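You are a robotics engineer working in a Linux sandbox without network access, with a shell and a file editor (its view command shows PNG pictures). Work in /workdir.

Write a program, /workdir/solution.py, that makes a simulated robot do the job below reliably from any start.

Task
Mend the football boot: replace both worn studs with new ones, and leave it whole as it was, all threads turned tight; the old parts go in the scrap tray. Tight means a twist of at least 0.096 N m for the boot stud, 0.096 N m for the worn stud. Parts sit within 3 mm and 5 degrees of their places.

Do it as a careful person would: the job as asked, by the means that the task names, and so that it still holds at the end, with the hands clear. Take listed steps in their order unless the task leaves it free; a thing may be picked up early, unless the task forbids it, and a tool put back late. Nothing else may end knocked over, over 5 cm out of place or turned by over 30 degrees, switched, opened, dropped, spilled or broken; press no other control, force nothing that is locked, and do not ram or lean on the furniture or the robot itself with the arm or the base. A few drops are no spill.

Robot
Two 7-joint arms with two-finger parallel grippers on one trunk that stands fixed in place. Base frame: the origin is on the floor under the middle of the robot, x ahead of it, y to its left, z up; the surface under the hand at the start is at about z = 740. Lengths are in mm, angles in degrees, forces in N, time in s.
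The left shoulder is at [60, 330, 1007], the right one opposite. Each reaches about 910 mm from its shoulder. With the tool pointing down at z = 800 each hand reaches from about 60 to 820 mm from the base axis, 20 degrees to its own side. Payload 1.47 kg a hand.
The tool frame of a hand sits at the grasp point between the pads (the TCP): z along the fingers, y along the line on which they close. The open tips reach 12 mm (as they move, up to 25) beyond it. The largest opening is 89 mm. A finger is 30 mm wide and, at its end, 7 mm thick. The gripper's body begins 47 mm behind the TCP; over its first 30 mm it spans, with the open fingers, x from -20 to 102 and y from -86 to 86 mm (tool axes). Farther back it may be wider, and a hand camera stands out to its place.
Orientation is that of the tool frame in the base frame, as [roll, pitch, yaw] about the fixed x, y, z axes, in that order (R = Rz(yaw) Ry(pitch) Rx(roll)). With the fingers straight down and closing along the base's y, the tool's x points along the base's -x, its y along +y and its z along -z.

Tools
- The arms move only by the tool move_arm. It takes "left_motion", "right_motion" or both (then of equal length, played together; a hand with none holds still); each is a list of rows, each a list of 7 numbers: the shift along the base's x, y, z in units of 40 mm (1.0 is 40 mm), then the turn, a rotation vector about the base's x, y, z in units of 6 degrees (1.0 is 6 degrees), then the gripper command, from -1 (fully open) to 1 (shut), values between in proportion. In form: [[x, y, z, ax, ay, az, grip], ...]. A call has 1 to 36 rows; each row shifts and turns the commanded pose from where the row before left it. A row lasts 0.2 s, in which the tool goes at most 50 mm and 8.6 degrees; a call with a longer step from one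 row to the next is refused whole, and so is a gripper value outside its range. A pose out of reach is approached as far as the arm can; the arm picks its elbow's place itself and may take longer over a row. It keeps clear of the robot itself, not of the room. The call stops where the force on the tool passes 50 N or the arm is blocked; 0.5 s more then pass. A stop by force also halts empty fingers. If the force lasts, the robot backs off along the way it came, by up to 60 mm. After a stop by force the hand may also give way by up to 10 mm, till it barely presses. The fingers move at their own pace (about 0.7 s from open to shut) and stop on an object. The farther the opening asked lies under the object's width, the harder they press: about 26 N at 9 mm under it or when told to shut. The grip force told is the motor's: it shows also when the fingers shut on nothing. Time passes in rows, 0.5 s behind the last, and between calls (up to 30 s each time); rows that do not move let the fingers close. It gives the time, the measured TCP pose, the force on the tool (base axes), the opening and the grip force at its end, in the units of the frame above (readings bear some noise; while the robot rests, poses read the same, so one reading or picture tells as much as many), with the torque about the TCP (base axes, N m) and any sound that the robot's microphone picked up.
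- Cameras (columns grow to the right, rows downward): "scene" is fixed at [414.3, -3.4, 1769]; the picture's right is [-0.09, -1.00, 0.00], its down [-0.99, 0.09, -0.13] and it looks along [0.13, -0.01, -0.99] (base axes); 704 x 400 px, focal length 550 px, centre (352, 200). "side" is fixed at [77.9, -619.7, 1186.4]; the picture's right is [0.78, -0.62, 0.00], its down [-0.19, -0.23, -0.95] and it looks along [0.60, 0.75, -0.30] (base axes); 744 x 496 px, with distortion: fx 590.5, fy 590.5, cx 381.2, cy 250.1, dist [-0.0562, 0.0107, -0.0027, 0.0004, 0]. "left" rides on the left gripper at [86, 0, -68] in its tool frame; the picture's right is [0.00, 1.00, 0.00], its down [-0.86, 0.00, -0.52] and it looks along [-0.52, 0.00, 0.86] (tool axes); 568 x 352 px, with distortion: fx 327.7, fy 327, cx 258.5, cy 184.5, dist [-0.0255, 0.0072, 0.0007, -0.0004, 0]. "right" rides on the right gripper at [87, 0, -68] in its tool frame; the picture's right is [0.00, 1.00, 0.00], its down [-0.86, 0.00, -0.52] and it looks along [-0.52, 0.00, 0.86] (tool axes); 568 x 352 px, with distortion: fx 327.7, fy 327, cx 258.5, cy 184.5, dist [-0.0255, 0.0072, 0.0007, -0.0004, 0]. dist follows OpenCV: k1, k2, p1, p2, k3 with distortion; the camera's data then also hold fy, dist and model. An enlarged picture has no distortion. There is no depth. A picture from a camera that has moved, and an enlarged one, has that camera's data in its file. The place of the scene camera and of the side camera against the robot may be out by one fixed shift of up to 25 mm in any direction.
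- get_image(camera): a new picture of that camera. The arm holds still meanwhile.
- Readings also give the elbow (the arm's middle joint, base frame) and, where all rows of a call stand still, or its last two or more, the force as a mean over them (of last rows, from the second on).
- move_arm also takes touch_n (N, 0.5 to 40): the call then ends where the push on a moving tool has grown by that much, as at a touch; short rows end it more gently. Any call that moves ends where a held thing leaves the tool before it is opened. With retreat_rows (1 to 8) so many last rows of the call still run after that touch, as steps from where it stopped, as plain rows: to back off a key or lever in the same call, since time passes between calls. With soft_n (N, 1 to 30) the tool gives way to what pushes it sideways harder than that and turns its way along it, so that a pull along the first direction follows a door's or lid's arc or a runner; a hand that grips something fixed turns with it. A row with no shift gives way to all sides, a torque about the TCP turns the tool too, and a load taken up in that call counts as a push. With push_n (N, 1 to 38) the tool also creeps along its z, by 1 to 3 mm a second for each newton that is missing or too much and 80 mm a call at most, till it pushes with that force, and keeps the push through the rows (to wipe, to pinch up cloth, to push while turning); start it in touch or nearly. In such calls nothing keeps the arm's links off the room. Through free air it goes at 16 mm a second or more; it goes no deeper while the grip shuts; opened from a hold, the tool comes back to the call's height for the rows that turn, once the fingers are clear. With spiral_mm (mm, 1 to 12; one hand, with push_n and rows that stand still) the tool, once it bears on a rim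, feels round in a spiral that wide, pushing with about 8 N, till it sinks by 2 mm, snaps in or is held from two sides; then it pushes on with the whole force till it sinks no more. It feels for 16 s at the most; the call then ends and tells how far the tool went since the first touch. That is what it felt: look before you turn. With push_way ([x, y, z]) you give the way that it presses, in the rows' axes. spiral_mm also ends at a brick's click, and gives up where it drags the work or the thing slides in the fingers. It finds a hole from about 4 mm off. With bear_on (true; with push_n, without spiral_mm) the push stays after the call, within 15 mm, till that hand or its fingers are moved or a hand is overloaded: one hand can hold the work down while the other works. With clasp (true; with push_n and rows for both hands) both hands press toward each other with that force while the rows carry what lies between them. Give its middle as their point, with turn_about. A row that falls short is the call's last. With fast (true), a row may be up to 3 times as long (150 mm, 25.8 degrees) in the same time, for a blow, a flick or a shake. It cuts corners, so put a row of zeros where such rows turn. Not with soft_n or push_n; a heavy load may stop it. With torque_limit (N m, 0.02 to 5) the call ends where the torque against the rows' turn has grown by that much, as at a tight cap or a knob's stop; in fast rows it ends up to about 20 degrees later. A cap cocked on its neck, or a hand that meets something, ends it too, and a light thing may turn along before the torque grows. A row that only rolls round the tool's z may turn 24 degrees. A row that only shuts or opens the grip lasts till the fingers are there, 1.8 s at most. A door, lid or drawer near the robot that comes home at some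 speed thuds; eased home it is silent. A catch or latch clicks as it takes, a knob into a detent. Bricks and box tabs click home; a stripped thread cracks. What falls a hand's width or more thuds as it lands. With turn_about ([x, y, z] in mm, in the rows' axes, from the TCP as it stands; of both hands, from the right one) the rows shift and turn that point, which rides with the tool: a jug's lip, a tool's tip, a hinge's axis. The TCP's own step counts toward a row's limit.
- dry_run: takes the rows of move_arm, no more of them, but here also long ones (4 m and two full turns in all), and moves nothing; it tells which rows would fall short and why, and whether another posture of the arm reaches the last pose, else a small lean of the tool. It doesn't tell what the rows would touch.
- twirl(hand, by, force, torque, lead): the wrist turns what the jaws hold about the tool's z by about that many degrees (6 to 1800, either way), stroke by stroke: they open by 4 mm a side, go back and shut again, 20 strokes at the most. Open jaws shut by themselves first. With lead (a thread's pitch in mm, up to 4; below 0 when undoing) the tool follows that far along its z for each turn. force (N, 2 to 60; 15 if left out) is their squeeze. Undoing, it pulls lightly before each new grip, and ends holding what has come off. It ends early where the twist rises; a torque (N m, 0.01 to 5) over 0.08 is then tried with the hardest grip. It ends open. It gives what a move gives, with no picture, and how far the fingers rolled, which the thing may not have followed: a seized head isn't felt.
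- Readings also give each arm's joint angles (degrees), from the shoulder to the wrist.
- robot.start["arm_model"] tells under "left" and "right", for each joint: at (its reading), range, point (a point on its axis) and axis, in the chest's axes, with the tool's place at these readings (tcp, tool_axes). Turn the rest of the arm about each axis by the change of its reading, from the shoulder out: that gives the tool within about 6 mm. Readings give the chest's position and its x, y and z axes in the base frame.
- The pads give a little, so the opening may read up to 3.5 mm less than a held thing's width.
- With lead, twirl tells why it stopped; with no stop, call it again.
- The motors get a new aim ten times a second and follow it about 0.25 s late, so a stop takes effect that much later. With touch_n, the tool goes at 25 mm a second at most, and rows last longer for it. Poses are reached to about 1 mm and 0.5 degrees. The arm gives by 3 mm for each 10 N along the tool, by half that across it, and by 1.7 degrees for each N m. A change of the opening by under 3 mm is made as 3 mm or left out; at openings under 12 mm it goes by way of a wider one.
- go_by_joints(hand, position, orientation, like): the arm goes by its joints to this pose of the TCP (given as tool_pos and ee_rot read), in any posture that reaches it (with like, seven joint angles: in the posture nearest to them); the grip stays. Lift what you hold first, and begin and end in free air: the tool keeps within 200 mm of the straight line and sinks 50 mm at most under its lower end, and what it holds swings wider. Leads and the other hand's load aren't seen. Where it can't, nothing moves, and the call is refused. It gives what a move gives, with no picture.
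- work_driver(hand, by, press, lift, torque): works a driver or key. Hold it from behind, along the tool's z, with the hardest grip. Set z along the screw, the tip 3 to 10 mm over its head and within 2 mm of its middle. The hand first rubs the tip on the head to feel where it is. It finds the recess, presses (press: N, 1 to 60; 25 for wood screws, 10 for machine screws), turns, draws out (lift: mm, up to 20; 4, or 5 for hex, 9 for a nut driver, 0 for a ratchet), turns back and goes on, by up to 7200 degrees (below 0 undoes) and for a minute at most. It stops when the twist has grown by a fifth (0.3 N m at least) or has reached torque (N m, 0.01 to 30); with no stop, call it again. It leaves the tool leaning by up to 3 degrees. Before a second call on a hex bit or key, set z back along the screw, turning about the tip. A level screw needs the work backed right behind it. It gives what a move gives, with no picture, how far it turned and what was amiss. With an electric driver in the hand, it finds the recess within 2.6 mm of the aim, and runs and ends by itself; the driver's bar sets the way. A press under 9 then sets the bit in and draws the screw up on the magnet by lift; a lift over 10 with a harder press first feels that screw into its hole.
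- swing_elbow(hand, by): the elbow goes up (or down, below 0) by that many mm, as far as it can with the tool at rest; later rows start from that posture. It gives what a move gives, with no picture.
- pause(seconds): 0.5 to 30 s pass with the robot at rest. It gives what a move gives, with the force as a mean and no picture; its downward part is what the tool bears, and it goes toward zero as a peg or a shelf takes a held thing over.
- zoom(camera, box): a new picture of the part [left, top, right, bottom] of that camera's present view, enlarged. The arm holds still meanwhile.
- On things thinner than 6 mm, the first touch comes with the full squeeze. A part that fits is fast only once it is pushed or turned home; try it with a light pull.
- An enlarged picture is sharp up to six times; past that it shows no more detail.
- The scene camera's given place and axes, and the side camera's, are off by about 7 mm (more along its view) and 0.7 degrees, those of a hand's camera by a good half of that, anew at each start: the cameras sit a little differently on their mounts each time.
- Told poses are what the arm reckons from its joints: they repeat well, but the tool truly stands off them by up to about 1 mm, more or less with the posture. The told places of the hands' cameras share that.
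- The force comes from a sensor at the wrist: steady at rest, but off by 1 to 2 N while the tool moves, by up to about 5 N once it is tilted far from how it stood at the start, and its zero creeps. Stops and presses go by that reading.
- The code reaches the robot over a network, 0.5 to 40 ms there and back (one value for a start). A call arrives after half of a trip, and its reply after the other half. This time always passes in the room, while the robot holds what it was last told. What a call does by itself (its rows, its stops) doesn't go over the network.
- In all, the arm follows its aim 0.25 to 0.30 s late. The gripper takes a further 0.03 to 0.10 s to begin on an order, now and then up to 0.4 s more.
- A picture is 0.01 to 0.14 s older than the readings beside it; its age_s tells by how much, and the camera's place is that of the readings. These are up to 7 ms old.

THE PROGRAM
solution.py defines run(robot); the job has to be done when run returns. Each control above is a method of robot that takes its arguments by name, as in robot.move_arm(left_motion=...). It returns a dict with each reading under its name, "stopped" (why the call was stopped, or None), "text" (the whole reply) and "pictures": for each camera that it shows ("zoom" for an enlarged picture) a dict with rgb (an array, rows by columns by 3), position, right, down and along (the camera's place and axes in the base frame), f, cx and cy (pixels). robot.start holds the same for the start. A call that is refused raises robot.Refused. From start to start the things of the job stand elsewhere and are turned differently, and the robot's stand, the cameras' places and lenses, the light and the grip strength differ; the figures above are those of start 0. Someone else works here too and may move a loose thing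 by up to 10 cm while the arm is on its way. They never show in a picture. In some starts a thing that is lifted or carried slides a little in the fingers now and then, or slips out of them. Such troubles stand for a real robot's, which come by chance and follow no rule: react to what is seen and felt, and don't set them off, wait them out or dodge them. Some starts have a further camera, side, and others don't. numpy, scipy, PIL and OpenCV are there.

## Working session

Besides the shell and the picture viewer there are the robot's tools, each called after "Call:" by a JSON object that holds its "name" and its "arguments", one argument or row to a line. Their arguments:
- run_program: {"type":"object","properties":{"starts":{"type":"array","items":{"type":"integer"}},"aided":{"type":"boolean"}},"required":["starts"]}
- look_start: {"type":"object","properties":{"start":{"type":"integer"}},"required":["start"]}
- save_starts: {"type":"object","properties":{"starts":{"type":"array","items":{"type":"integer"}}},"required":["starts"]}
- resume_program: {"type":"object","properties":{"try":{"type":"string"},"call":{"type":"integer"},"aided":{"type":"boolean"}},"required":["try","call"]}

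Start 0 reads:
t: 0.0
left_tool_pos: [371.4, 122.7, 1161.4]
left_ee_rot: [-180.0, 0.0, -180.0]
left_contact_force: [0.0, 0.0, 0.0]
left_moment: [0.0, 0.0, 0.0]
left_finger_gap: 88.9
left_finger_force: 0.0
left_joint angles: [50.6, -17.8, -13.2, 102.4, -4.0, 95.0, -142.4]
left_elbow: [43.0, 369.2, 1302.0]
right_tool_pos: [355.3, -164.0, 1183.2]
right_ee_rot: [180.0, 0.0, -179.9]
right_contact_force: [0.0, 0.0, 0.0]
right_moment: [0.0, 0.0, 0.0]
right_finger_gap: 88.9
right_finger_force: 0.1
right_joint angles: [70.3, -26.7, -27.6, 102.6, -12.2, 101.0, -137.2]
right_elbow: [52.9, -423.1, 1289.9]
chest position: [-0.1, -0.1, 1007.0]
chest axes: [[1.0, 0.0004, 0.0], [-0.0004, 1.0, 0.0], [0.0, 0.0, 1.0]]
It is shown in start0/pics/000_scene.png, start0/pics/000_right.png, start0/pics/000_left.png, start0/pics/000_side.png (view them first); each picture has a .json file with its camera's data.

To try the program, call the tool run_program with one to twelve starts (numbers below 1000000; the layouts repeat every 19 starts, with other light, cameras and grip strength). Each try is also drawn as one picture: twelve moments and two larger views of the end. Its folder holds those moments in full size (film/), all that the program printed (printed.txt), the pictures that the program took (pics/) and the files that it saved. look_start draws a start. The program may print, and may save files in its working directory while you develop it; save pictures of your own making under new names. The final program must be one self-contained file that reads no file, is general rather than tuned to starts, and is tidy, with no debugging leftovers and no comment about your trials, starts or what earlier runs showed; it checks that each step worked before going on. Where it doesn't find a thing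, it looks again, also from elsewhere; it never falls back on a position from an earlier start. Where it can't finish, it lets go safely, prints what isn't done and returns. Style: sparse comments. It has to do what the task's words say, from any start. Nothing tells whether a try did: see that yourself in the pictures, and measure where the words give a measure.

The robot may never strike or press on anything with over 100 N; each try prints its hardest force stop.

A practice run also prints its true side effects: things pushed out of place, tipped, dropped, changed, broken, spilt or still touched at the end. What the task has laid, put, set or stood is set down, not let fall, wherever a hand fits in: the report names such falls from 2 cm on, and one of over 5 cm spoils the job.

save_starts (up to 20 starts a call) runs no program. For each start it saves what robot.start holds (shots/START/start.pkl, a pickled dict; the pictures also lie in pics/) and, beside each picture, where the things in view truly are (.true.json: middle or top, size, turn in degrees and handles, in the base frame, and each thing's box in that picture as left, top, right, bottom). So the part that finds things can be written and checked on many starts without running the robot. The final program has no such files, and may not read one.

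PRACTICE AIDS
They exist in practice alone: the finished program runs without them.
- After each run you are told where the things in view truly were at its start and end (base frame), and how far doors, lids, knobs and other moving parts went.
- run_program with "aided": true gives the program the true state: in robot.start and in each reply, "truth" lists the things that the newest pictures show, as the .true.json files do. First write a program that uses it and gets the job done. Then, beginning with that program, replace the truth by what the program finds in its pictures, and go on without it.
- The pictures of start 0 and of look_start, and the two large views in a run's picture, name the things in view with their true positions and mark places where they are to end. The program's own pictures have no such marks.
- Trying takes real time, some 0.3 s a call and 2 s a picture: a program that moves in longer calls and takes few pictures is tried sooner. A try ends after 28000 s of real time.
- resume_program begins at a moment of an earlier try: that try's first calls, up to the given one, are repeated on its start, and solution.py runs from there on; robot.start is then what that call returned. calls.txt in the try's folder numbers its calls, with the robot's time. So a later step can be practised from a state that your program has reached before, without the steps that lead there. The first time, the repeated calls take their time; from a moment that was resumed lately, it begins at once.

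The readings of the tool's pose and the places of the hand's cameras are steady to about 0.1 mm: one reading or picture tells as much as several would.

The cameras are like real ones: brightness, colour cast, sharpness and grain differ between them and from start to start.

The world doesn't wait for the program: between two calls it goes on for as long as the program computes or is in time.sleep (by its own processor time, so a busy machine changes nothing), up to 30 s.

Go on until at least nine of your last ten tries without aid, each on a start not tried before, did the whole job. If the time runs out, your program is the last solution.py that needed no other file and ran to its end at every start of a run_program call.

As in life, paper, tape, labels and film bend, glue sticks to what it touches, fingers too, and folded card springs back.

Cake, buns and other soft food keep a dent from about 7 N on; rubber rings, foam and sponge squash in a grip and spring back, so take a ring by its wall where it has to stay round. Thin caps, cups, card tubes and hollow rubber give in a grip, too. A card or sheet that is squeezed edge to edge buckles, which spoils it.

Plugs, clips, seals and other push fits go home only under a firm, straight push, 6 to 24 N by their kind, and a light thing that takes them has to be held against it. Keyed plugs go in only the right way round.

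```bash
cd /workdir; ls -laR . | head -60; cat start0/pics/*.json; nproc; free -g; python3 -V
```

```text
.:
total 16
drwxr-xr-x  4 agent agent 4096 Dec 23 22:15 .
drwxr-xr-x 22 root  root  4096 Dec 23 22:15 ..
drwxr-xr-x  2 agent agent 4096 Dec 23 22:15 pics
drwxr-xr-x  3 agent agent 4096 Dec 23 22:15 start0

./pics:
total 8
drwxr-xr-x 2 agent agent 4096 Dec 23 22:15 .
drwxr-xr-x 4 agent agent 4096 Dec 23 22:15 ..

./start0:
total 12
drwxr-xr-x 3 agent agent 4096 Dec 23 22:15 .
drwxr-xr-x 4 agent agent 4096 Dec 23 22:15 ..
drwxr-xr-x 2 agent agent 4096 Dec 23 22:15 pics

./start0/pics:
total 1276
drwxr-xr-x 2 agent agent   4096 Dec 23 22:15 .
drwxr-xr-x 3 agent agent   4096 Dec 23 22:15 ..
-rw-r--r-- 1 agent agent    274 Jan  1  1970 000_left.json
-rw-r--r-- 1 agent agent 271459 Jan  1  1970 000_left.png
-rw-r--r-- 1 agent agent    273 Jan  1  1970 000_right.json
-rw-r--r-- 1 agent agent 229467 Jan  1  1970 000_right.png
-rw-r--r-- 1 agent agent    195 Jan  1  1970 000_scene.json
-rw-r--r-- 1 agent agent 357170 Jan  1  1970 000_scene.png
-rw-r--r-- 1 agent agent    274 Jan  1  1970 000_side.json
-rw-r--r-- 1 agent agent 409635 Jan  1  1970 000_side.png
{"position": [284.4, 122.7, 1229.6], "right": [-0.0001, 1.0, -0.0005], "down": [0.8558, 0.0004, 0.5173], "along": [0.5173, -0.0004, -0.8558], "f": 327.7, "cx": 258.5, "cy": 184.5, "fy": 327.0, "dist": [-0.0255, 0.0072, 0.0007, -0.0004, 0], "model": "radial", "age_s": 0.041}{"position": [268.5, -165.0, 1250.5], "right": [-0.0018, 1.0, 0.0006], "down": [0.8551, 0.0013, 0.5185], "along": [0.5185, 0.0014, -0.8551], "f": 327.7, "cx": 258.5, "cy": 184.5, "fy": 327.0, "dist": [-0.0255, 0.0072, 0.0007, -0.0004, 0], "model": "radial", "age_s": 0.036}{"position": [414.3, -3.4, 1769.0], "right": [-0.0904, -0.9959, 0.0], "down": [-0.9876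, 0.0897, -0.129], "along": [0.1285, -0.0117, -0.9916], "f": 549.5, "cx": 352.0, "cy": 200.0, "age_s": 0.048}{"position": [77.9, -619.7, 1186.4], "right": [0.7812, -0.6242, 0.0], "down": [-0.1862, -0.233, -0.9545], "along": [0.5958, 0.7457, -0.2983], "f": 590.5, "cx": 381.2, "cy": 250.1, "fy": 590.5, "dist": [-0.0562, 0.0107, -0.0027, 0.0004, 0], "model": "radial", "age_s": 0.027}2
               total        used        free      shared  buff/cache   available
Mem:               3           0           3           0           0           3
Swap:              0           0           0
Python 3.13.15
```

View /workdir/start0/pics/000_scene.png

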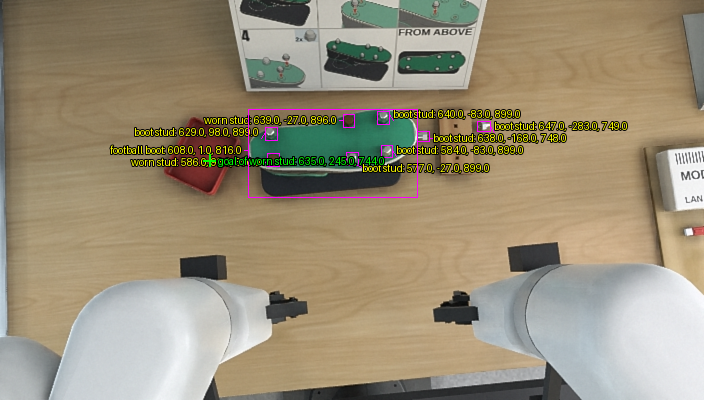

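View /workdir/start0/pics/000_right.png

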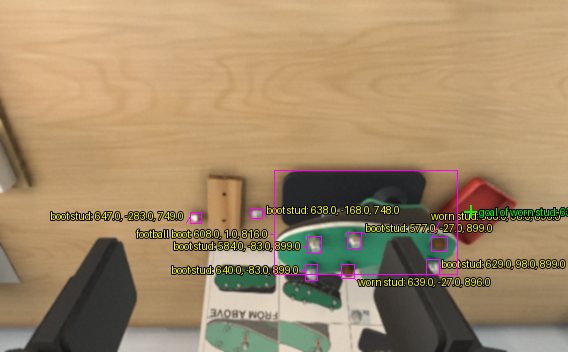

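View /workdir/start0/pics/000_left.png

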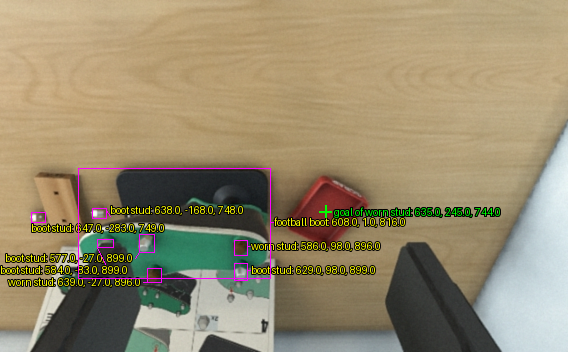

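View /workdir/start0/pics/000_side.png

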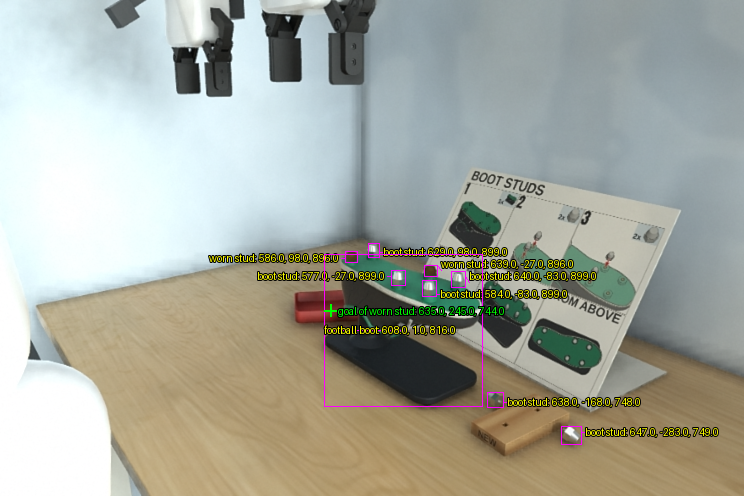

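Call:
{"name": "save_starts", "arguments": {
  "starts": [0,1,2,3,4,5,6,7,8,9,10,11,12,13,14,15,16,17,18]
}}

```text
shots/0: start.pkl, pics/000_scene.true.json, pics/000_right.true.json, pics/000_left.true.json, pics/000_side.true.json
shots/1: start.pkl, pics/000_scene.true.json, pics/000_right.true.json, pics/000_left.true.json, pics/000_side.true.json
shots/2: start.pkl, pics/000_scene.true.json, pics/000_right.true.json, pics/000_left.true.json, pics/000_side.true.json
shots/3: start.pkl, pics/000_scene.true.json, pics/000_right.true.json, pics/000_left.true.json, pics/000_side.true.json
shots/4: start.pkl, pics/000_scene.true.json, pics/000_right.true.json, pics/000_left.true.json, pics/000_side.true.json
shots/5: start.pkl, pics/000_scene.true.json, pics/000_right.true.json, pics/000_left.true.json, pics/000_side.true.json
shots/6: start.pkl, pics/000_scene.true.json, pics/000_right.true.json, pics/000_left.true.json, pics/000_side.true.json
shots/7: start.pkl, pics/000_scene.true.json, pics/000_right.true.json, pics/000_left.true.json, pics/000_side.true.json
shots/8: start.pkl, pics/000_scene.true.json, pics/000_right.true.json, pics/000_left.true.json, pics/000_side.true.json
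shots/9: start.pkl, pics/000_scene.true.json, pics/000_right.true.json, pics/000_left.true.json, pics/000_side.true.json
shots/10: start.pkl, pics/000_scene.true.json, pics/000_right.true.json, pics/000_left.true.json, pics/000_side.true.json
shots/11: start.pkl, pics/000_scene.true.json, pics/000_right.true.json, pics/000_left.true.json, pics/000_side.true.json
shots/12: start.pkl, pics/000_scene.true.json, pics/000_right.true.json, pics/000_left.true.json, pics/000_side.true.json
shots/13: start.pkl, pics/000_scene.true.json, pics/000_right.true.json, pics/000_left.true.json, pics/000_side.true.json
shots/14: start.pkl, pics/000_scene.true.json, pics/000_right.true.json, pics/000_left.true.json, pics/000_side.true.json
shots/15: start.pkl, pics/000_scene.true.json, pics/000_right.true.json, pics/000_left.true.json, pics/000_side.true.json
shots/16: start.pkl, pics/000_scene.true.json, pics/000_right.true.json, pics/000_left.true.json, pics/000_side.true.json
shots/17: start.pkl, pics/000_scene.true.json, pics/000_right.true.json, pics/000_left.true.json, pics/000_side.true.json
shots/18: start.pkl, pics/000_scene.true.json, pics/000_right.true.json, pics/000_left.true.json, pics/000_side.true.json
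```

```bash
cd /workdir; ls -R shots/0 shots/1; cat shots/0/pics/000_scene.true.json; echo; python3 -c "
import pickle
d=pickle.load(open('shots/0/start.pkl','rb'))
for k,v in d.items():
    if k=='pictures':
        for c,p in v.items(): print(c,{a:(b if a!='rgb' else b.shape) for a,b in p.items()})
    else: print(k,':',v)
"
```

```text
shots/0:
pics
start.pkl

shots/0/pics:
000_left.json
000_left.png
000_left.true.json
000_right.json
000_right.png
000_right.true.json
000_scene.json
000_scene.png
000_scene.true.json
000_side.json
000_side.png
000_side.true.json

shots/1:
pics
start.pkl

shots/1/pics:
000_left.json
000_left.png
000_left.true.json
000_right.json
000_right.png
000_right.true.json
000_scene.json
000_scene.png
000_scene.true.json
000_side.json
000_side.png
000_side.true.json
{"time_s": 0.0, "things": [{"name": "boot stud", "centre": [647.0, -283.0, 749.0], "size": [20.0, 17.0, 23.0], "yaw": -146.0, "tilt": 106, "foot_top_z": [733.0, 764.0], "box": [477, 121, 490, 131]}, {"name": "boot stud", "centre": [629.0, 98.0, 899.0], "size": [20.0, 17.0, 23.0], "yaw": -90.0, "tilt": 0, "foot_top_z": [888.0, 911.0], "box": [265, 127, 277, 140]}, {"name": "boot stud", "centre": [577.0, -27.0, 899.0], "size": [20.0, 17.0, 23.0], "yaw": -90.0, "tilt": 0, "foot_top_z": [888.0, 911.0], "box": [346, 152, 358, 165]}, {"name": "boot stud", "centre": [638.0, -168.0, 748.0], "size": [20.0, 17.0, 23.0], "yaw": -4.0, "tilt": 90, "foot_top_z": [740.0, 757.0], "box": [417, 131, 429, 141]}, {"name": "boot stud", "centre": [584.0, -83.0, 899.0], "size": [20.0, 17.0, 23.0], "yaw": -90.0, "tilt": 0, "foot_top_z": [888.0, 911.0], "box": [381, 145, 392, 157]}, {"name": "boot stud", "centre": [640.0, -83.0, 899.0], "size": [20.0, 17.0, 23.0], "yaw": -90.0, "tilt": 0, "foot_top_z": [888.0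, 911.0], "box": [377, 111, 389, 124]}, {"name": "worn stud", "centre": [586.0, 98.0, 896.0], "size": [20.0, 17.0, 18.0], "yaw": -90.0, "tilt": 0, "foot_top_z": [888.0, 905.0], "box": [267, 153, 279, 166]}, {"name": "worn stud", "centre": [639.0, -27.0, 896.0], "size": [20.0, 17.0, 18.0], "yaw": -90.0, "tilt": 0, "foot_top_z": [888.0, 905.0], "box": [343, 114, 354, 127]}, {"name": "scrap tray", "top": [635.0, 245.0, 744.0], "size": [90.0, 110.0], "yaw": -120.0}, {"name": "football boot", "centre": [608.0, 1.0, 816.0], "size": [278.0, 120.0, 152.0], "yaw": -90.0, "tilt": 0, "foot_top_z": [740.0, 892.0], "box": [248, 109, 417, 197]}]}
stopped : None
text : t: 0.0
left_tool_pos: [371.4, 122.7, 1161.4]
left_ee_rot: [-180.0, 0.0, -180.0]
left_contact_force: [0.0, 0.0, 0.0]
left_moment: [0.0, 0.0, 0.0]
left_finger_gap: 88.9
left_finger_force: 0.0
left_joint angles: [50.6, -17.8, -13.2, 102.4, -4.0, 95.0, -142.4]
left_elbow: [43.0, 369.2, 1302.0]
right_tool_pos: [355.3, -164.0, 1183.2]
right_ee_rot: [180.0, 0.0, -179.9]
right_contact_force: [0.0, 0.0, 0.0]
right_moment: [0.0, 0.0, 0.0]
right_finger_gap: 88.9
right_finger_force: 0.1
right_joint angles: [70.3, -26.7, -27.6, 102.6, -12.2, 101.0, -137.2]
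right_elbow: [52.9, -423.1, 1289.9]
chest position: [-0.1, -0.1, 1007.0]
chest axes: [[1.0, 0.0004, 0.0], [-0.0004, 1.0, 0.0], [0.0, 0.0, 1.0]]
t : 0.0
left_tool_pos : [371.4, 122.7, 1161.4]
left_ee_rot : [-180.0, 0.0, -180.0]
left_contact_force : [0.0, 0.0, 0.0]
left_moment : [0.0, 0.0, 0.0]
left_finger_gap : 88.9
left_finger_force : 0.0
left_joint angles : [50.6, -17.8, -13.2, 102.4, -4.0, 95.0, -142.4]
left_elbow : [43.0, 369.2, 1302.0]
right_tool_pos : [355.3, -164.0, 1183.2]
right_ee_rot : [180.0, 0.0, -179.9]
right_contact_force : [0.0, 0.0, 0.0]
right_moment : [0.0, 0.0, 0.0]
right_finger_gap : 88.9
right_finger_force : 0.1
right_joint angles : [70.3, -26.7, -27.6, 102.6, -12.2, 101.0, -137.2]
right_elbow : [52.9, -423.1, 1289.9]
chest position : [-0.1, -0.1, 1007.0]
chest axes : [[1.0, 0.0004, 0.0], [-0.0004, 1.0, 0.0], [0.0, 0.0, 1.0]]
scene {'position': array([ 414.3,   -3.4, 1769. ]), 'right': array([-0.0904, -0.9959,  0.    ]), 'down': array([-0.9876,  0.0897, -0.129 ]), 'along': array([ 0.1285, -0.0117, -0.9916]), 'f': 549.5, 'cx': 352.0, 'cy': 200.0, 'age_s': 0.048, 'rgb': (400, 704, 3)}
right {'position': array([ 268.5, -165. , 1250.5]), 'right': array([-1.8e-03,  1.0e+00,  6.0e-04]), 'down': array([0.8551, 0.0013, 0.5185]), 'along': array([ 0.5185,  0.0014, -0.8551]), 'f': 327.7, 'cx': 258.5, 'cy': 184.5, 'fy': 327.0, 'dist': array([-0.0255,  0.0072,  0.0007, -0.0004,  0.    ]), 'model': 'radial', 'age_s': 0.036, 'rgb': (352, 568, 3)}
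left {'position': array([ 284.4,  122.7, 1229.6]), 'right': array([-1.e-04,  1.e+00, -5.e-04]), 'down': array([8.558e-01, 4.000e-04, 5.173e-01]), 'along': array([ 5.173e-01, -4.000e-04, -8.558e-01]), 'f': 327.7, 'cx': 258.5, 'cy': 184.5, 'fy': 327.0, 'dist': array([-0.0255,  0.0072,  0.0007, -0.0004,  0.    ]), 'model': 'radial', 'age_s': 0.041, 'rgb': (352, 568, 3)}
side {'position': array([  77.9, -619.7, 1186.4]), 'right': array([ 0.7812, -0.6242,  0.    ]), 'down': array([-0.1862, -0.233 , -0.9545]), 'along': array([ 0.5958,  0.7457, -0.2983]), 'f': 590.5, 'cx': 381.2, 'cy': 250.1, 'fy': 590.5, 'dist': array([-0.0562,  0.0107, -0.0027,  0.0004,  0.    ]), 'model': 'radial', 'age_s': 0.027, 'rgb': (496, 744, 3)}
arm_model : {'left': {'at': [50.57, -17.8, -13.17, 102.37, -3.96, 95.0, -142.38], 'range': [[-175.0, 175.0], [-116.0, 118.0], [-175.0, 175.0], [-3.0, 181.0], [-175.0, 175.0], [-95.0, 178.0], [-175.0, 175.0]], 'point': [[60.0, 330.0, 0.0], [60.0, 330.0, 0.0], [3.1, 399.2, 279.0], [43.3, 369.2, 294.6], [311.4, 169.1, 401.4], [311.4, 169.1, 401.4], [371.5, 122.6, 304.3]], 'axis': [[0.0, 0.0, -1.0], [0.7724, 0.6352, 0.0], [0.1942, -0.2361, -0.9521], [0.6143, 0.786, -0.0696], [-0.7886, 0.6087, -0.0868], [0.6111, 0.7916, -0.0008], [0.0007, 0.0004, 1.0]], 'slides': [False, False, False, False, False, False, False], 'tcp': [371.4, 122.5, 154.5], 'tool_axes': [[-1.0, 0.0008, 0.0007], [0.0008, 1.0, -0.0004], [-0.0007, -0.0004, -1.0]]}, 'right': {'at': [70.3, -26.65, -27.59, 102.65, -12.21, 101.04, -137.17], 'range': [[-175.0, 175.0], [-116.0, 118.0], [-175.0, 175.0], [-3.0, 181.0], [-175.0, 175.0], [-95.0, 178.0], [-175.0, 175.0]], 'point': [[60.0, -330.0, 0.0], [60.0, -330.0, 0.0], [15.7, -453.8, 261.9], [52.6, -422.8, 282.7], [299.4, -216.0, 422.9], [299.4, -216.0, 422.9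], [355.1, -164.2, 326.0]], 'axis': [[0.0, 0.0, 1.0], [-0.9415, 0.337, 0.0], [-0.1512, -0.4224, 0.8937], [-0.695, 0.6884, 0.2077], [0.719, 0.6679, 0.1922], [-0.6806, 0.7327, 0.0001], [0.0004, 0.0006, -1.0]], 'slides': [False, False, False, False, False, False, False], 'tcp': [355.1, -164.1, 176.2], 'tool_axes': [[-1.0, -0.001, -0.0004], [-0.001, 1.0, 0.0006], [0.0004, 0.0006, -1.0]]}}
```

```bash
cd /workdir; cat > summ.py <<'E'
import json,pickle,sys,glob,numpy as np
for s in range(19):
    T={}
    for c in ['scene','side','left','right']:
        try: d=json.load(open(f'shots/{s}/pics/000_{c}.true.json'))
        except: continue
        for t in d['things']:
            T[(t['name'],tuple(t.get('centre',t.get('top'))))]=t
    st=pickle.load(open(f'shots/{s}/start.pkl','rb'))
    print('START',s,st['left_tool_pos'],st['right_tool_pos'],list(st['pictures']),st['chest position'])
    for k,t in sorted(T.items()):
        print('   ',k,t['size'],t['yaw'],t.get('tilt'),t.get('foot_top_z'))
E
python3 summ.py
```

```text
START 0 [371.4, 122.7, 1161.4] [355.3, -164.0, 1183.2] ['scene', 'right', 'left', 'side'] [-0.1, -0.1, 1007.0]
    ('boot stud', (577.0, -27.0, 899.0)) [20.0, 17.0, 23.0] -90.0 0 [888.0, 911.0]
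    ('boot stud', (584.0, -83.0, 899.0)) [20.0, 17.0, 23.0] -90.0 0 [888.0, 911.0]
    ('boot stud', (629.0, 98.0, 899.0)) [20.0, 17.0, 23.0] -90.0 0 [888.0, 911.0]
    ('boot stud', (638.0, -168.0, 748.0)) [20.0, 17.0, 23.0] -4.0 90 [740.0, 757.0]
    ('boot stud', (640.0, -83.0, 899.0)) [20.0, 17.0, 23.0] -90.0 0 [888.0, 911.0]
    ('boot stud', (647.0, -283.0, 749.0)) [20.0, 17.0, 23.0] -146.0 106 [733.0, 764.0]
    ('football boot', (608.0, 1.0, 816.0)) [278.0, 120.0, 152.0] -90.0 0 [740.0, 892.0]
    ('scrap tray', (635.0, 245.0, 744.0)) [90.0, 110.0] -120.0 None None
    ('worn stud', (586.0, 98.0, 896.0)) [20.0, 17.0, 18.0] -90.0 0 [888.0, 905.0]
    ('worn stud', (639.0, -27.0, 896.0)) [20.0, 17.0, 18.0] -90.0 0 [888.0, 905.0]
START 1 [380.4, 92.2, 1182.3] [354.4, -166.0, 1186.3] ['scene', 'right', 'left', 'side'] [0.1, -0.0, 1007.1]
    ('boot stud', (581.0, -288.0, 748.0)) [20.0, 17.0, 23.0] -119.0 90 [736.0, 761.0]
    ('boot stud', (627.0, -77.0, 899.0)) [20.0, 17.0, 23.0] -90.0 0 [888.0, 911.0]
    ('boot stud', (634.0, -133.0, 899.0)) [20.0, 17.0, 23.0] -90.0 0 [888.0, 911.0]
    ('boot stud', (679.0, 48.0, 899.0)) [20.0, 17.0, 23.0] -90.0 0 [888.0, 911.0]
    ('boot stud', (690.0, -133.0, 899.0)) [20.0, 17.0, 23.0] -90.0 0 [888.0, 911.0]
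    ('boot stud', (712.0, -246.0, 749.0)) [20.0, 17.0, 23.0] -73.0 106 [733.0, 764.0]
    ('scrap tray', (649.0, 202.0, 744.0)) [90.0, 110.0] -91.0 None None
    ('worn stud', (636.0, 48.0, 896.0)) [20.0, 17.0, 18.0] -90.0 0 [888.0, 905.0]
    ('worn stud', (689.0, -77.0, 896.0)) [20.0, 17.0, 18.0] -90.0 0 [888.0, 905.0]
START 2 [365.6, 139.8, 1190.8] [423.6, -187.5, 1082.5] ['scene', 'right', 'left', 'side'] [0.1, -0.1, 1006.9]
    ('boot stud', (572.0, -234.0, 764.0)) [20.0, 17.0, 23.0] 96.0 0 [753.0, 776.0]
    ('boot stud', (577.0, -27.0, 899.0)) [20.0, 17.0, 23.0] -90.0 0 [888.0, 911.0]
    ('boot stud', (584.0, -83.0, 899.0)) [20.0, 17.0, 23.0] -90.0 0 [888.0, 911.0]
    ('boot stud', (629.0, 98.0, 899.0)) [20.0, 17.0, 23.0] -90.0 0 [888.0, 911.0]
    ('boot stud', (640.0, -83.0, 899.0)) [20.0, 17.0, 23.0] -90.0 0 [888.0, 911.0]
    ('boot stud', (688.0, -192.0, 749.0)) [20.0, 17.0, 23.0] 51.0 106 [737.0, 760.0]
    ('football boot', (608.0, 1.0, 816.0)) [278.0, 120.0, 152.0] -90.0 0 [740.0, 892.0]
    ('scrap tray', (634.0, 242.0, 744.0)) [90.0, 110.0] -98.0 None None
    ('stud block', (602.0, -231.0, 749.0)) [60.0, 120.0, 18.0] -84.0 0 [740.0, 758.0]
    ('worn stud', (586.0, 98.0, 896.0)) [20.0, 17.0, 18.0] -90.0 0 [888.0, 905.0]
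    ('worn stud', (639.0, -27.0, 896.0)) [20.0, 17.0, 18.0] -90.0 0 [888.0, 905.0]
START 3 [358.6, 158.5, 1157.6] [411.5, -212.1, 1087.1] ['scene', 'right', 'left', 'side'] [-0.1, 0.0, 1007.0]
    ('boot stud', (627.0, -27.0, 899.0)) [20.0, 17.0, 23.0] -90.0 0 [888.0, 911.0]
    ('boot stud', (628.0, -230.0, 764.0)) [20.0, 17.0, 23.0] 90.0 0 [753.0, 776.0]
    ('boot stud', (634.0, -83.0, 899.0)) [20.0, 17.0, 23.0] -90.0 0 [888.0, 911.0]
    ('boot stud', (679.0, 98.0, 899.0)) [20.0, 17.0, 23.0] -90.0 0 [888.0, 911.0]
    ('boot stud', (690.0, -83.0, 899.0)) [20.0, 17.0, 23.0] -90.0 0 [888.0, 911.0]
    ('boot stud', (728.0, -197.0, 751.0)) [20.0, 17.0, 23.0] -164.0 0 [740.0, 763.0]
    ('football boot', (658.0, 1.0, 816.0)) [278.0, 120.0, 152.0] -90.0 0 [740.0, 892.0]
    ('scrap tray', (722.0, 261.0, 744.0)) [90.0, 110.0] -94.0 None None
    ('stud block', (658.0, -230.0, 749.0)) [60.0, 120.0, 18.0] -90.0 0 [740.0, 758.0]
    ('worn stud', (636.0, 98.0, 896.0)) [20.0, 17.0, 18.0] -90.0 0 [888.0, 905.0]
    ('worn stud', (689.0, -27.0, 896.0)) [20.0, 17.0, 18.0] -90.0 0 [888.0, 905.0]
START 4 [352.2, 170.5, 1100.3] [362.8, -146.9, 1153.6] ['scene', 'right', 'left', 'side'] [0.0, -0.0, 1006.8]
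    ('boot stud', (577.0, -27.0, 899.0)) [20.0, 17.0, 23.0] -90.0 0 [888.0, 911.0]
    ('boot stud', (584.0, -83.0, 899.0)) [20.0, 17.0, 23.0] -90.0 0 [888.0, 911.0]
    ('boot stud', (587.0, -300.0, 751.0)) [20.0, 17.0, 23.0] 58.0 0 [740.0, 763.0]
    ('boot stud', (629.0, -196.0, 749.0)) [20.0, 17.0, 23.0] -174.0 106 [737.0, 760.0]
    ('boot stud', (629.0, 98.0, 899.0)) [20.0, 17.0, 23.0] -90.0 0 [888.0, 911.0]
    ('boot stud', (640.0, -83.0, 899.0)) [20.0, 17.0, 23.0] -90.0 0 [888.0, 911.0]
    ('football boot', (608.0, 1.0, 816.0)) [278.0, 120.0, 152.0] -90.0 0 [740.0, 892.0]
    ('scrap tray', (668.0, 209.0, 744.0)) [90.0, 110.0] -92.0 None None
    ('worn stud', (586.0, 98.0, 896.0)) [20.0, 17.0, 18.0] -90.0 0 [888.0, 905.0]
    ('worn stud', (639.0, -27.0, 896.0)) [20.0, 17.0, 18.0] -90.0 0 [888.0, 905.0]
START 5 [367.5, 134.6, 1179.3] [338.1, -198.3, 1152.7] ['scene', 'right', 'left', 'side'] [-0.0, 0.1, 1007.1]
    ('boot stud', (597.0, -199.0, 749.0)) [20.0, 17.0, 23.0] -155.0 106 [733.0, 764.0]
    ('boot stud', (627.0, -77.0, 899.0)) [20.0, 17.0, 23.0] -90.0 0 [888.0, 911.0]
    ('boot stud', (634.0, -133.0, 899.0)) [20.0, 17.0, 23.0] -90.0 0 [888.0, 911.0]
    ('boot stud', (680.0, 48.0, 899.0)) [20.0, 17.0, 23.0] -90.0 0 [888.0, 911.0]
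    ('boot stud', (690.0, -133.0, 899.0)) [20.0, 17.0, 23.0] -90.0 0 [888.0, 911.0]
    ('boot stud', (742.0, -298.0, 749.0)) [20.0, 17.0, 23.0] -57.0 106 [733.0, 764.0]
    ('scrap tray', (689.0, 226.0, 744.0)) [90.0, 110.0] -68.0 None None
    ('worn stud', (637.0, 48.0, 896.0)) [20.0, 17.0, 18.0] -90.0 0 [888.0, 905.0]
    ('worn stud', (689.0, -77.0, 896.0)) [20.0, 17.0, 18.0] -90.0 0 [888.0, 905.0]
START 6 [337.8, 197.5, 1166.0] [375.8, -110.6, 1146.3] ['scene', 'right', 'left', 'side'] [0.0, -0.1, 1006.9]
    ('boot stud', (627.0, 23.0, 899.0)) [20.0, 17.0, 23.0] -90.0 0 [888.0, 911.0]
    ('boot stud', (634.0, -33.0, 899.0)) [20.0, 17.0, 23.0] -90.0 0 [888.0, 911.0]
    ('boot stud', (638.0, -243.0, 749.0)) [20.0, 17.0, 23.0] -155.0 106 [733.0, 764.0]
    ('boot stud', (680.0, 148.0, 899.0)) [20.0, 17.0, 23.0] -90.0 0 [888.0, 911.0]
    ('boot stud', (688.0, -185.0, 764.0)) [20.0, 17.0, 23.0] 91.0 0 [753.0, 776.0]
    ('boot stud', (690.0, -33.0, 899.0)) [20.0, 17.0, 23.0] -90.0 0 [888.0, 911.0]
    ('scrap tray', (634.0, 314.0, 744.0)) [90.0, 110.0] -109.0 None None
    ('worn stud', (637.0, 148.0, 896.0)) [20.0, 17.0, 18.0] -90.0 0 [888.0, 905.0]
    ('worn stud', (689.0, 23.0, 896.0)) [20.0, 17.0, 18.0] -90.0 0 [888.0, 905.0]
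START 7 [391.3, 247.5, 1088.2] [359.1, -156.4, 1185.6] ['scene', 'right', 'left', 'side'] [0.2, -0.1, 1006.9]
    ('boot stud', (540.0, -193.0, 749.0)) [20.0, 17.0, 23.0] 90.0 106 [733.0, 764.0]
    ('boot stud', (627.0, 23.0, 899.0)) [20.0, 17.0, 23.0] -90.0 0 [888.0, 911.0]
    ('boot stud', (634.0, -33.0, 899.0)) [20.0, 17.0, 23.0] -90.0 0 [888.0, 911.0]
    ('boot stud', (679.0, 148.0, 899.0)) [20.0, 17.0, 23.0] -90.0 0 [888.0, 911.0]
    ('boot stud', (682.0, -201.0, 764.0)) [20.0, 17.0, 23.0] 84.0 0 [753.0, 776.0]
    ('boot stud', (690.0, -33.0, 899.0)) [20.0, 17.0, 23.0] -90.0 0 [888.0, 911.0]
    ('football boot', (658.0, 51.0, 816.0)) [278.0, 120.0, 152.0] -90.0 0 [740.0, 892.0]
    ('scrap tray', (695.0, 310.0, 744.0)) [90.0, 110.0] -116.0 None None
    ('worn stud', (636.0, 148.0, 896.0)) [20.0, 17.0, 18.0] -90.0 0 [888.0, 905.0]
    ('worn stud', (689.0, 23.0, 896.0)) [20.0, 17.0, 18.0] -90.0 0 [888.0, 905.0]
START 8 [340.0, 194.4, 1167.4] [369.9, -127.9, 1177.2] ['scene', 'right', 'left', 'side'] [0.1, 0.0, 1006.9]
    ('boot stud', (519.0, -166.0, 749.0)) [20.0, 17.0, 23.0] -114.0 106 [733.0, 764.0]
    ('boot stud', (577.0, 23.0, 899.0)) [20.0, 17.0, 23.0] -90.0 0 [888.0, 911.0]
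    ('boot stud', (584.0, -33.0, 899.0)) [20.0, 17.0, 23.0] -90.0 0 [888.0, 911.0]
    ('boot stud', (600.0, -144.0, 751.0)) [20.0, 17.0, 23.0] 2.0 0 [740.0, 763.0]
    ('boot stud', (629.0, 148.0, 899.0)) [20.0, 17.0, 23.0] -90.0 0 [888.0, 911.0]
    ('boot stud', (640.0, -33.0, 899.0)) [20.0, 17.0, 23.0] -90.0 0 [888.0, 911.0]
    ('scrap tray', (584.0, 292.0, 744.0)) [90.0, 110.0] -84.0 None None
    ('worn stud', (586.0, 148.0, 896.0)) [20.0, 17.0, 18.0] -90.0 0 [888.0, 905.0]
    ('worn stud', (639.0, 23.0, 896.0)) [20.0, 17.0, 18.0] -90.0 0 [888.0, 905.0]
START 9 [416.3, 202.4, 1088.4] [358.3, -158.4, 1117.9] ['scene', 'right', 'left', 'side'] [-0.0, 0.1, 1006.9]
    ('boot stud', (492.0, -190.0, 748.0)) [20.0, 17.0, 23.0] 125.0 90 [736.0, 761.0]
    ('boot stud', (577.0, -27.0, 899.0)) [20.0, 17.0, 23.0] -90.0 0 [888.0, 911.0]
    ('boot stud', (584.0, -83.0, 899.0)) [20.0, 17.0, 23.0] -90.0 0 [888.0, 911.0]
    ('boot stud', (612.0, -284.0, 749.0)) [20.0, 17.0, 23.0] 2.0 106 [733.0, 764.0]
    ('boot stud', (629.0, 98.0, 899.0)) [20.0, 17.0, 23.0] -90.0 0 [888.0, 911.0]
    ('boot stud', (640.0, -83.0, 899.0)) [20.0, 17.0, 23.0] -90.0 0 [888.0, 911.0]
    ('football boot', (608.0, 1.0, 816.0)) [278.0, 120.0, 152.0] -90.0 0 [740.0, 892.0]
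    ('scrap tray', (605.0, 245.0, 744.0)) [90.0, 110.0] -108.0 None None
    ('scrap tray', (605.0, 245.0, 752.0)) [100.0, 120.0, 25.0] -108.0 0 [740.0, 765.0]
    ('worn stud', (586.0, 98.0, 896.0)) [20.0, 17.0, 18.0] -90.0 0 [888.0, 905.0]
    ('worn stud', (639.0, -27.0, 896.0)) [20.0, 17.0, 18.0] -90.0 0 [888.0, 905.0]
START 10 [364.4, 144.6, 1177.4] [416.4, -201.3, 1085.7] ['scene', 'right', 'left', 'side'] [-0.1, 0.2, 1007.1]
    ('boot stud', (499.0, -252.0, 749.0)) [20.0, 17.0, 23.0] -90.0 106 [737.0, 760.0]
    ('boot stud', (577.0, -27.0, 899.0)) [20.0, 17.0, 23.0] -90.0 0 [888.0, 911.0]
    ('boot stud', (584.0, -83.0, 899.0)) [20.0, 17.0, 23.0] -90.0 0 [888.0, 911.0]
    ('boot stud', (629.0, 98.0, 899.0)) [20.0, 17.0, 23.0] -90.0 0 [888.0, 911.0]
    ('boot stud', (638.0, -237.0, 764.0)) [20.0, 17.0, 23.0] 100.0 0 [753.0, 776.0]
    ('boot stud', (640.0, -83.0, 899.0)) [20.0, 17.0, 23.0] -90.0 0 [888.0, 911.0]
    ('football boot', (608.0, 1.0, 816.0)) [278.0, 120.0, 152.0] -90.0 0 [740.0, 892.0]
    ('scrap tray', (607.0, 263.0, 744.0)) [90.0, 110.0] -95.0 None None
    ('stud block', (609.0, -242.0, 749.0)) [60.0, 120.0, 18.0] -80.0 0 [740.0, 758.0]
    ('worn stud', (586.0, 98.0, 896.0)) [20.0, 17.0, 18.0] -90.0 0 [888.0, 905.0]
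    ('worn stud', (639.0, -27.0, 896.0)) [20.0, 17.0, 18.0] -90.0 0 [888.0, 905.0]
START 11 [363.5, 145.9, 1116.8] [402.2, -228.8, 1093.9] ['scene', 'right', 'left', 'side'] [-0.1, 0.1, 1007.0]
    ('boot stud', (627.0, -77.0, 899.0)) [20.0, 17.0, 23.0] -90.0 0 [888.0, 911.0]
    ('boot stud', (634.0, -133.0, 899.0)) [20.0, 17.0, 23.0] -90.0 0 [888.0, 911.0]
    ('boot stud', (679.0, 48.0, 899.0)) [20.0, 17.0, 23.0] -90.0 0 [888.0, 911.0]
    ('boot stud', (685.0, -277.0, 764.0)) [20.0, 17.0, 23.0] 80.0 0 [753.0, 776.0]
    ('boot stud', (690.0, -133.0, 899.0)) [20.0, 17.0, 23.0] -90.0 0 [888.0, 911.0]
    ('boot stud', (726.0, -226.0, 749.0)) [20.0, 17.0, 23.0] 41.0 106 [733.0, 764.0]
    ('football boot', (658.0, -49.0, 816.0)) [278.0, 120.0, 152.0] -90.0 0 [740.0, 892.0]
    ('scrap tray', (688.0, 190.0, 744.0)) [90.0, 110.0] -84.0 None None
    ('stud block', (656.0, -272.0, 749.0)) [60.0, 120.0, 18.0] -100.0 0 [740.0, 758.0]
    ('worn stud', (636.0, 48.0, 896.0)) [20.0, 17.0, 18.0] -90.0 0 [888.0, 905.0]
    ('worn stud', (689.0, -77.0, 896.0)) [20.0, 17.0, 18.0] -90.0 0 [888.0, 905.0]
START 12 [362.4, 148.4, 1188.1] [346.1, -183.1, 1120.9] ['scene', 'right', 'left', 'side'] [-0.2, -0.0, 1007.0]
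    ('boot stud', (525.0, -307.0, 748.0)) [20.0, 17.0, 23.0] -87.0 90 [736.0, 761.0]
    ('boot stud', (576.0, -290.0, 764.0)) [20.0, 17.0, 23.0] 89.0 0 [753.0, 776.0]
    ('boot stud', (577.0, -77.0, 899.0)) [20.0, 17.0, 23.0] -90.0 0 [888.0, 911.0]
    ('boot stud', (584.0, -133.0, 899.0)) [20.0, 17.0, 23.0] -90.0 0 [888.0, 911.0]
    ('boot stud', (629.0, 48.0, 899.0)) [20.0, 17.0, 23.0] -90.0 0 [888.0, 911.0]
    ('boot stud', (640.0, -133.0, 899.0)) [20.0, 17.0, 23.0] -90.0 0 [888.0, 911.0]
    ('football boot', (608.0, -49.0, 816.0)) [278.0, 120.0, 152.0] -90.0 0 [740.0, 892.0]
    ('scrap tray', (657.0, 222.0, 744.0)) [90.0, 110.0] -80.0 None None
    ('worn stud', (586.0, 48.0, 896.0)) [20.0, 17.0, 18.0] -90.0 0 [888.0, 905.0]
    ('worn stud', (639.0, -77.0, 896.0)) [20.0, 17.0, 18.0] -90.0 0 [888.0, 905.0]
START 13 [366.9, 136.6, 1121.5] [358.4, -156.8, 1167.3] ['scene', 'right', 'left', 'side'] [-0.1, -0.0, 1007.3]
    ('boot stud', (537.0, -332.0, 749.0)) [20.0, 17.0, 23.0] -18.0 106 [737.0, 760.0]
    ('boot stud', (577.0, -77.0, 899.0)) [20.0, 17.0, 23.0] -90.0 0 [888.0, 911.0]
    ('boot stud', (584.0, -133.0, 899.0)) [20.0, 17.0, 23.0] -90.0 0 [888.0, 911.0]
    ('boot stud', (603.0, -340.0, 749.0)) [20.0, 17.0, 23.0] -19.0 106 [733.0, 764.0]
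    ('boot stud', (629.0, 48.0, 899.0)) [20.0, 17.0, 23.0] -90.0 0 [888.0, 911.0]
    ('boot stud', (640.0, -133.0, 899.0)) [20.0, 17.0, 23.0] -90.0 0 [888.0, 911.0]
    ('football boot', (608.0, -49.0, 816.0)) [278.0, 120.0, 152.0] -90.0 0 [740.0, 892.0]
    ('scrap tray', (597.0, 230.0, 744.0)) [90.0, 110.0] -74.0 None None
    ('scrap tray', (597.0, 230.0, 752.0)) [100.0, 120.0, 25.0] -74.0 0 [740.0, 765.0]
    ('worn stud', (586.0, 48.0, 896.0)) [20.0, 17.0, 18.0] -90.0 0 [888.0, 905.0]
    ('worn stud', (639.0, -77.0, 896.0)) [20.0, 17.0, 18.0] -90.0 0 [888.0, 905.0]
START 14 [349.2, 177.6, 1168.2] [377.2, -104.4, 1089.5] ['scene', 'right', 'left', 'side'] [0.0, -0.1, 1006.8]
    ('boot stud', (511.0, -216.0, 749.0)) [20.0, 17.0, 23.0] 82.0 106 [737.0, 760.0]
    ('boot stud', (577.0, 23.0, 899.0)) [20.0, 17.0, 23.0] -90.0 0 [888.0, 911.0]
    ('boot stud', (584.0, -33.0, 899.0)) [20.0, 17.0, 23.0] -90.0 0 [888.0, 911.0]
    ('boot stud', (628.0, -179.0, 764.0)) [20.0, 17.0, 23.0] 94.0 0 [753.0, 776.0]
    ('boot stud', (630.0, 148.0, 899.0)) [20.0, 17.0, 23.0] -90.0 0 [888.0, 911.0]
    ('boot stud', (640.0, -33.0, 899.0)) [20.0, 17.0, 23.0] -90.0 0 [888.0, 911.0]
    ('football boot', (608.0, 51.0, 816.0)) [278.0, 120.0, 152.0] -90.0 0 [740.0, 892.0]
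    ('scrap tray', (600.0, 339.0, 744.0)) [90.0, 110.0] -82.0 None None
    ('stud block', (598.0, -181.0, 749.0)) [60.0, 120.0, 18.0] -86.0 0 [740.0, 758.0]
    ('worn stud', (587.0, 148.0, 896.0)) [20.0, 17.0, 18.0] -90.0 0 [888.0, 905.0]
    ('worn stud', (639.0, 23.0, 896.0)) [20.0, 17.0, 18.0] -90.0 0 [888.0, 905.0]
START 15 [337.2, 199.1, 1124.5] [357.6, -157.9, 1089.4] ['scene', 'right', 'left', 'side'] [-0.0, 0.1, 1006.9]
    ('boot stud', (539.0, -234.0, 748.0)) [20.0, 17.0, 23.0] 33.0 90 [740.0, 757.0]
    ('boot stud', (577.0, 23.0, 899.0)) [20.0, 17.0, 23.0] -90.0 0 [888.0, 911.0]
    ('boot stud', (584.0, -33.0, 899.0)) [20.0, 17.0, 23.0] -90.0 0 [888.0, 911.0]
    ('boot stud', (629.0, 148.0, 899.0)) [20.0, 17.0, 23.0] -90.0 0 [888.0, 911.0]
    ('boot stud', (640.0, -33.0, 899.0)) [20.0, 17.0, 23.0] -90.0 0 [888.0, 911.0]
    ('boot stud', (676.0, -232.0, 748.0)) [20.0, 17.0, 23.0] -146.0 90 [740.0, 757.0]
    ('football boot', (608.0, 51.0, 816.0)) [278.0, 120.0, 152.0] -90.0 0 [740.0, 892.0]
    ('scrap tray', (594.0, 291.0, 744.0)) [90.0, 110.0] -70.0 None None
    ('stud block', (608.0, -180.0, 749.0)) [60.0, 120.0, 18.0] -90.0 0 [740.0, 758.0]
    ('worn stud', (586.0, 148.0, 896.0)) [20.0, 17.0, 18.0] -90.0 0 [888.0, 905.0]
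    ('worn stud', (639.0, 23.0, 896.0)) [20.0, 17.0, 18.0] -90.0 0 [888.0, 905.0]
START 16 [417.7, 199.5, 1085.0] [363.7, -146.5, 1164.5] ['scene', 'right', 'left', 'side'] [0.2, -0.0, 1007.0]
    ('boot stud', (577.0, -27.0, 899.0)) [20.0, 17.0, 23.0] -90.0 0 [888.0, 911.0]
    ('boot stud', (584.0, -83.0, 899.0)) [20.0, 17.0, 23.0] -90.0 0 [888.0, 911.0]
    ('boot stud', (620.0, -197.0, 749.0)) [20.0, 17.0, 23.0] -10.0 106 [737.0, 760.0]
    ('boot stud', (629.0, 98.0, 899.0)) [20.0, 17.0, 23.0] -90.0 0 [888.0, 911.0]
    ('boot stud', (640.0, -83.0, 899.0)) [20.0, 17.0, 23.0] -90.0 0 [888.0, 911.0]
    ('boot stud', (656.0, -259.0, 764.0)) [20.0, 17.0, 23.0] 88.0 0 [753.0, 776.0]
    ('football boot', (608.0, 1.0, 816.0)) [278.0, 120.0, 152.0] -90.0 0 [740.0, 892.0]
    ('scrap tray', (608.0, 211.0, 744.0)) [90.0, 110.0] -85.0 None None
    ('scrap tray', (608.0, 211.0, 752.0)) [100.0, 120.0, 25.0] -85.0 0 [740.0, 765.0]
    ('worn stud', (586.0, 98.0, 896.0)) [20.0, 17.0, 18.0] -90.0 0 [888.0, 905.0]
    ('worn stud', (639.0, -27.0, 896.0)) [20.0, 17.0, 18.0] -90.0 0 [888.0, 905.0]
START 17 [409.2, 216.1, 1117.7] [353.2, -168.8, 1160.2] ['scene', 'right', 'left', 'side'] [0.0, -0.1, 1006.8]
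    ('boot stud', (569.0, -187.0, 748.0)) [20.0, 17.0, 23.0] -97.0 90 [736.0, 761.0]
    ('boot stud', (575.0, -265.0, 764.0)) [20.0, 17.0, 23.0] 104.0 0 [753.0, 776.0]
    ('boot stud', (577.0, -27.0, 899.0)) [20.0, 17.0, 23.0] -90.0 0 [888.0, 911.0]
    ('boot stud', (584.0, -83.0, 899.0)) [20.0, 17.0, 23.0] -90.0 0 [888.0, 911.0]
    ('boot stud', (629.0, 98.0, 899.0)) [20.0, 17.0, 23.0] -90.0 0 [888.0, 911.0]
    ('boot stud', (640.0, -83.0, 899.0)) [20.0, 17.0, 23.0] -90.0 0 [888.0, 911.0]
    ('football boot', (608.0, 1.0, 816.0)) [278.0, 120.0, 152.0] -90.0 0 [740.0, 892.0]
    ('scrap tray', (649.0, 251.0, 744.0)) [90.0, 110.0] -64.0 None None
    ('scrap tray', (649.0, 251.0, 752.0)) [100.0, 120.0, 25.0] -64.0 0 [740.0, 765.0]
    ('worn stud', (586.0, 98.0, 896.0)) [20.0, 17.0, 18.0] -90.0 0 [888.0, 905.0]
    ('worn stud', (639.0, -27.0, 896.0)) [20.0, 17.0, 18.0] -90.0 0 [888.0, 905.0]
START 18 [376.2, 108.9, 1154.6] [392.6, -244.6, 1114.6] ['scene', 'right', 'left', 'side'] [-0.0, 0.0, 1007.2]
    ('boot stud', (581.0, -375.0, 749.0)) [20.0, 17.0, 23.0] -174.0 106 [733.0, 764.0]
    ('boot stud', (627.0, -127.0, 899.0)) [20.0, 17.0, 23.0] -90.0 0 [888.0, 911.0]
    ('boot stud', (634.0, -183.0, 899.0)) [20.0, 17.0, 23.0] -90.0 0 [888.0, 911.0]
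    ('boot stud', (637.0, -282.0, 749.0)) [20.0, 17.0, 23.0] -10.0 106 [737.0, 760.0]
    ('boot stud', (680.0, -2.0, 899.0)) [20.0, 17.0, 23.0] -90.0 0 [888.0, 911.0]
    ('boot stud', (690.0, -183.0, 899.0)) [20.0, 17.0, 23.0] -90.0 0 [888.0, 911.0]
    ('football boot', (658.0, -99.0, 816.0)) [278.0, 120.0, 152.0] -90.0 0 [740.0, 892.0]
    ('scrap tray', (660.0, 195.0, 744.0)) [90.0, 110.0] -111.0 None None
    ('worn stud', (637.0, -2.0, 896.0)) [20.0, 17.0, 18.0] -90.0 0 [888.0, 905.0]
    ('worn stud', (689.0, -127.0, 896.0)) [20.0, 17.0, 18.0] -90.0 0 [888.0, 905.0]
```

```bash
cd /workdir; mkdir -p v; python3 -c "
from PIL import Image
import pickle
for c,n in (('scene',3),('side',3)):
  for part in range(3):
    ims=[]
    for s in range(part*6,min(19,part*6+(7 if part==2 else 6))):
        d=pickle.load(open(f'shots/{s}/start.pkl','rb'))
        ims.append(Image.fromarray(d['pictures'][c]['rgb']))
    w=max(i.width for i in ims);h=max(i.height for i in ims)
    M=Image.new('RGB',(w*2,h*((len(ims)+1)//2)))
    for k,i in enumerate(ims): M.paste(i,(k%2*w,k//2*h))
    M.save(f'v/{c}{part}.png')
"
```

```text
(no output)
```

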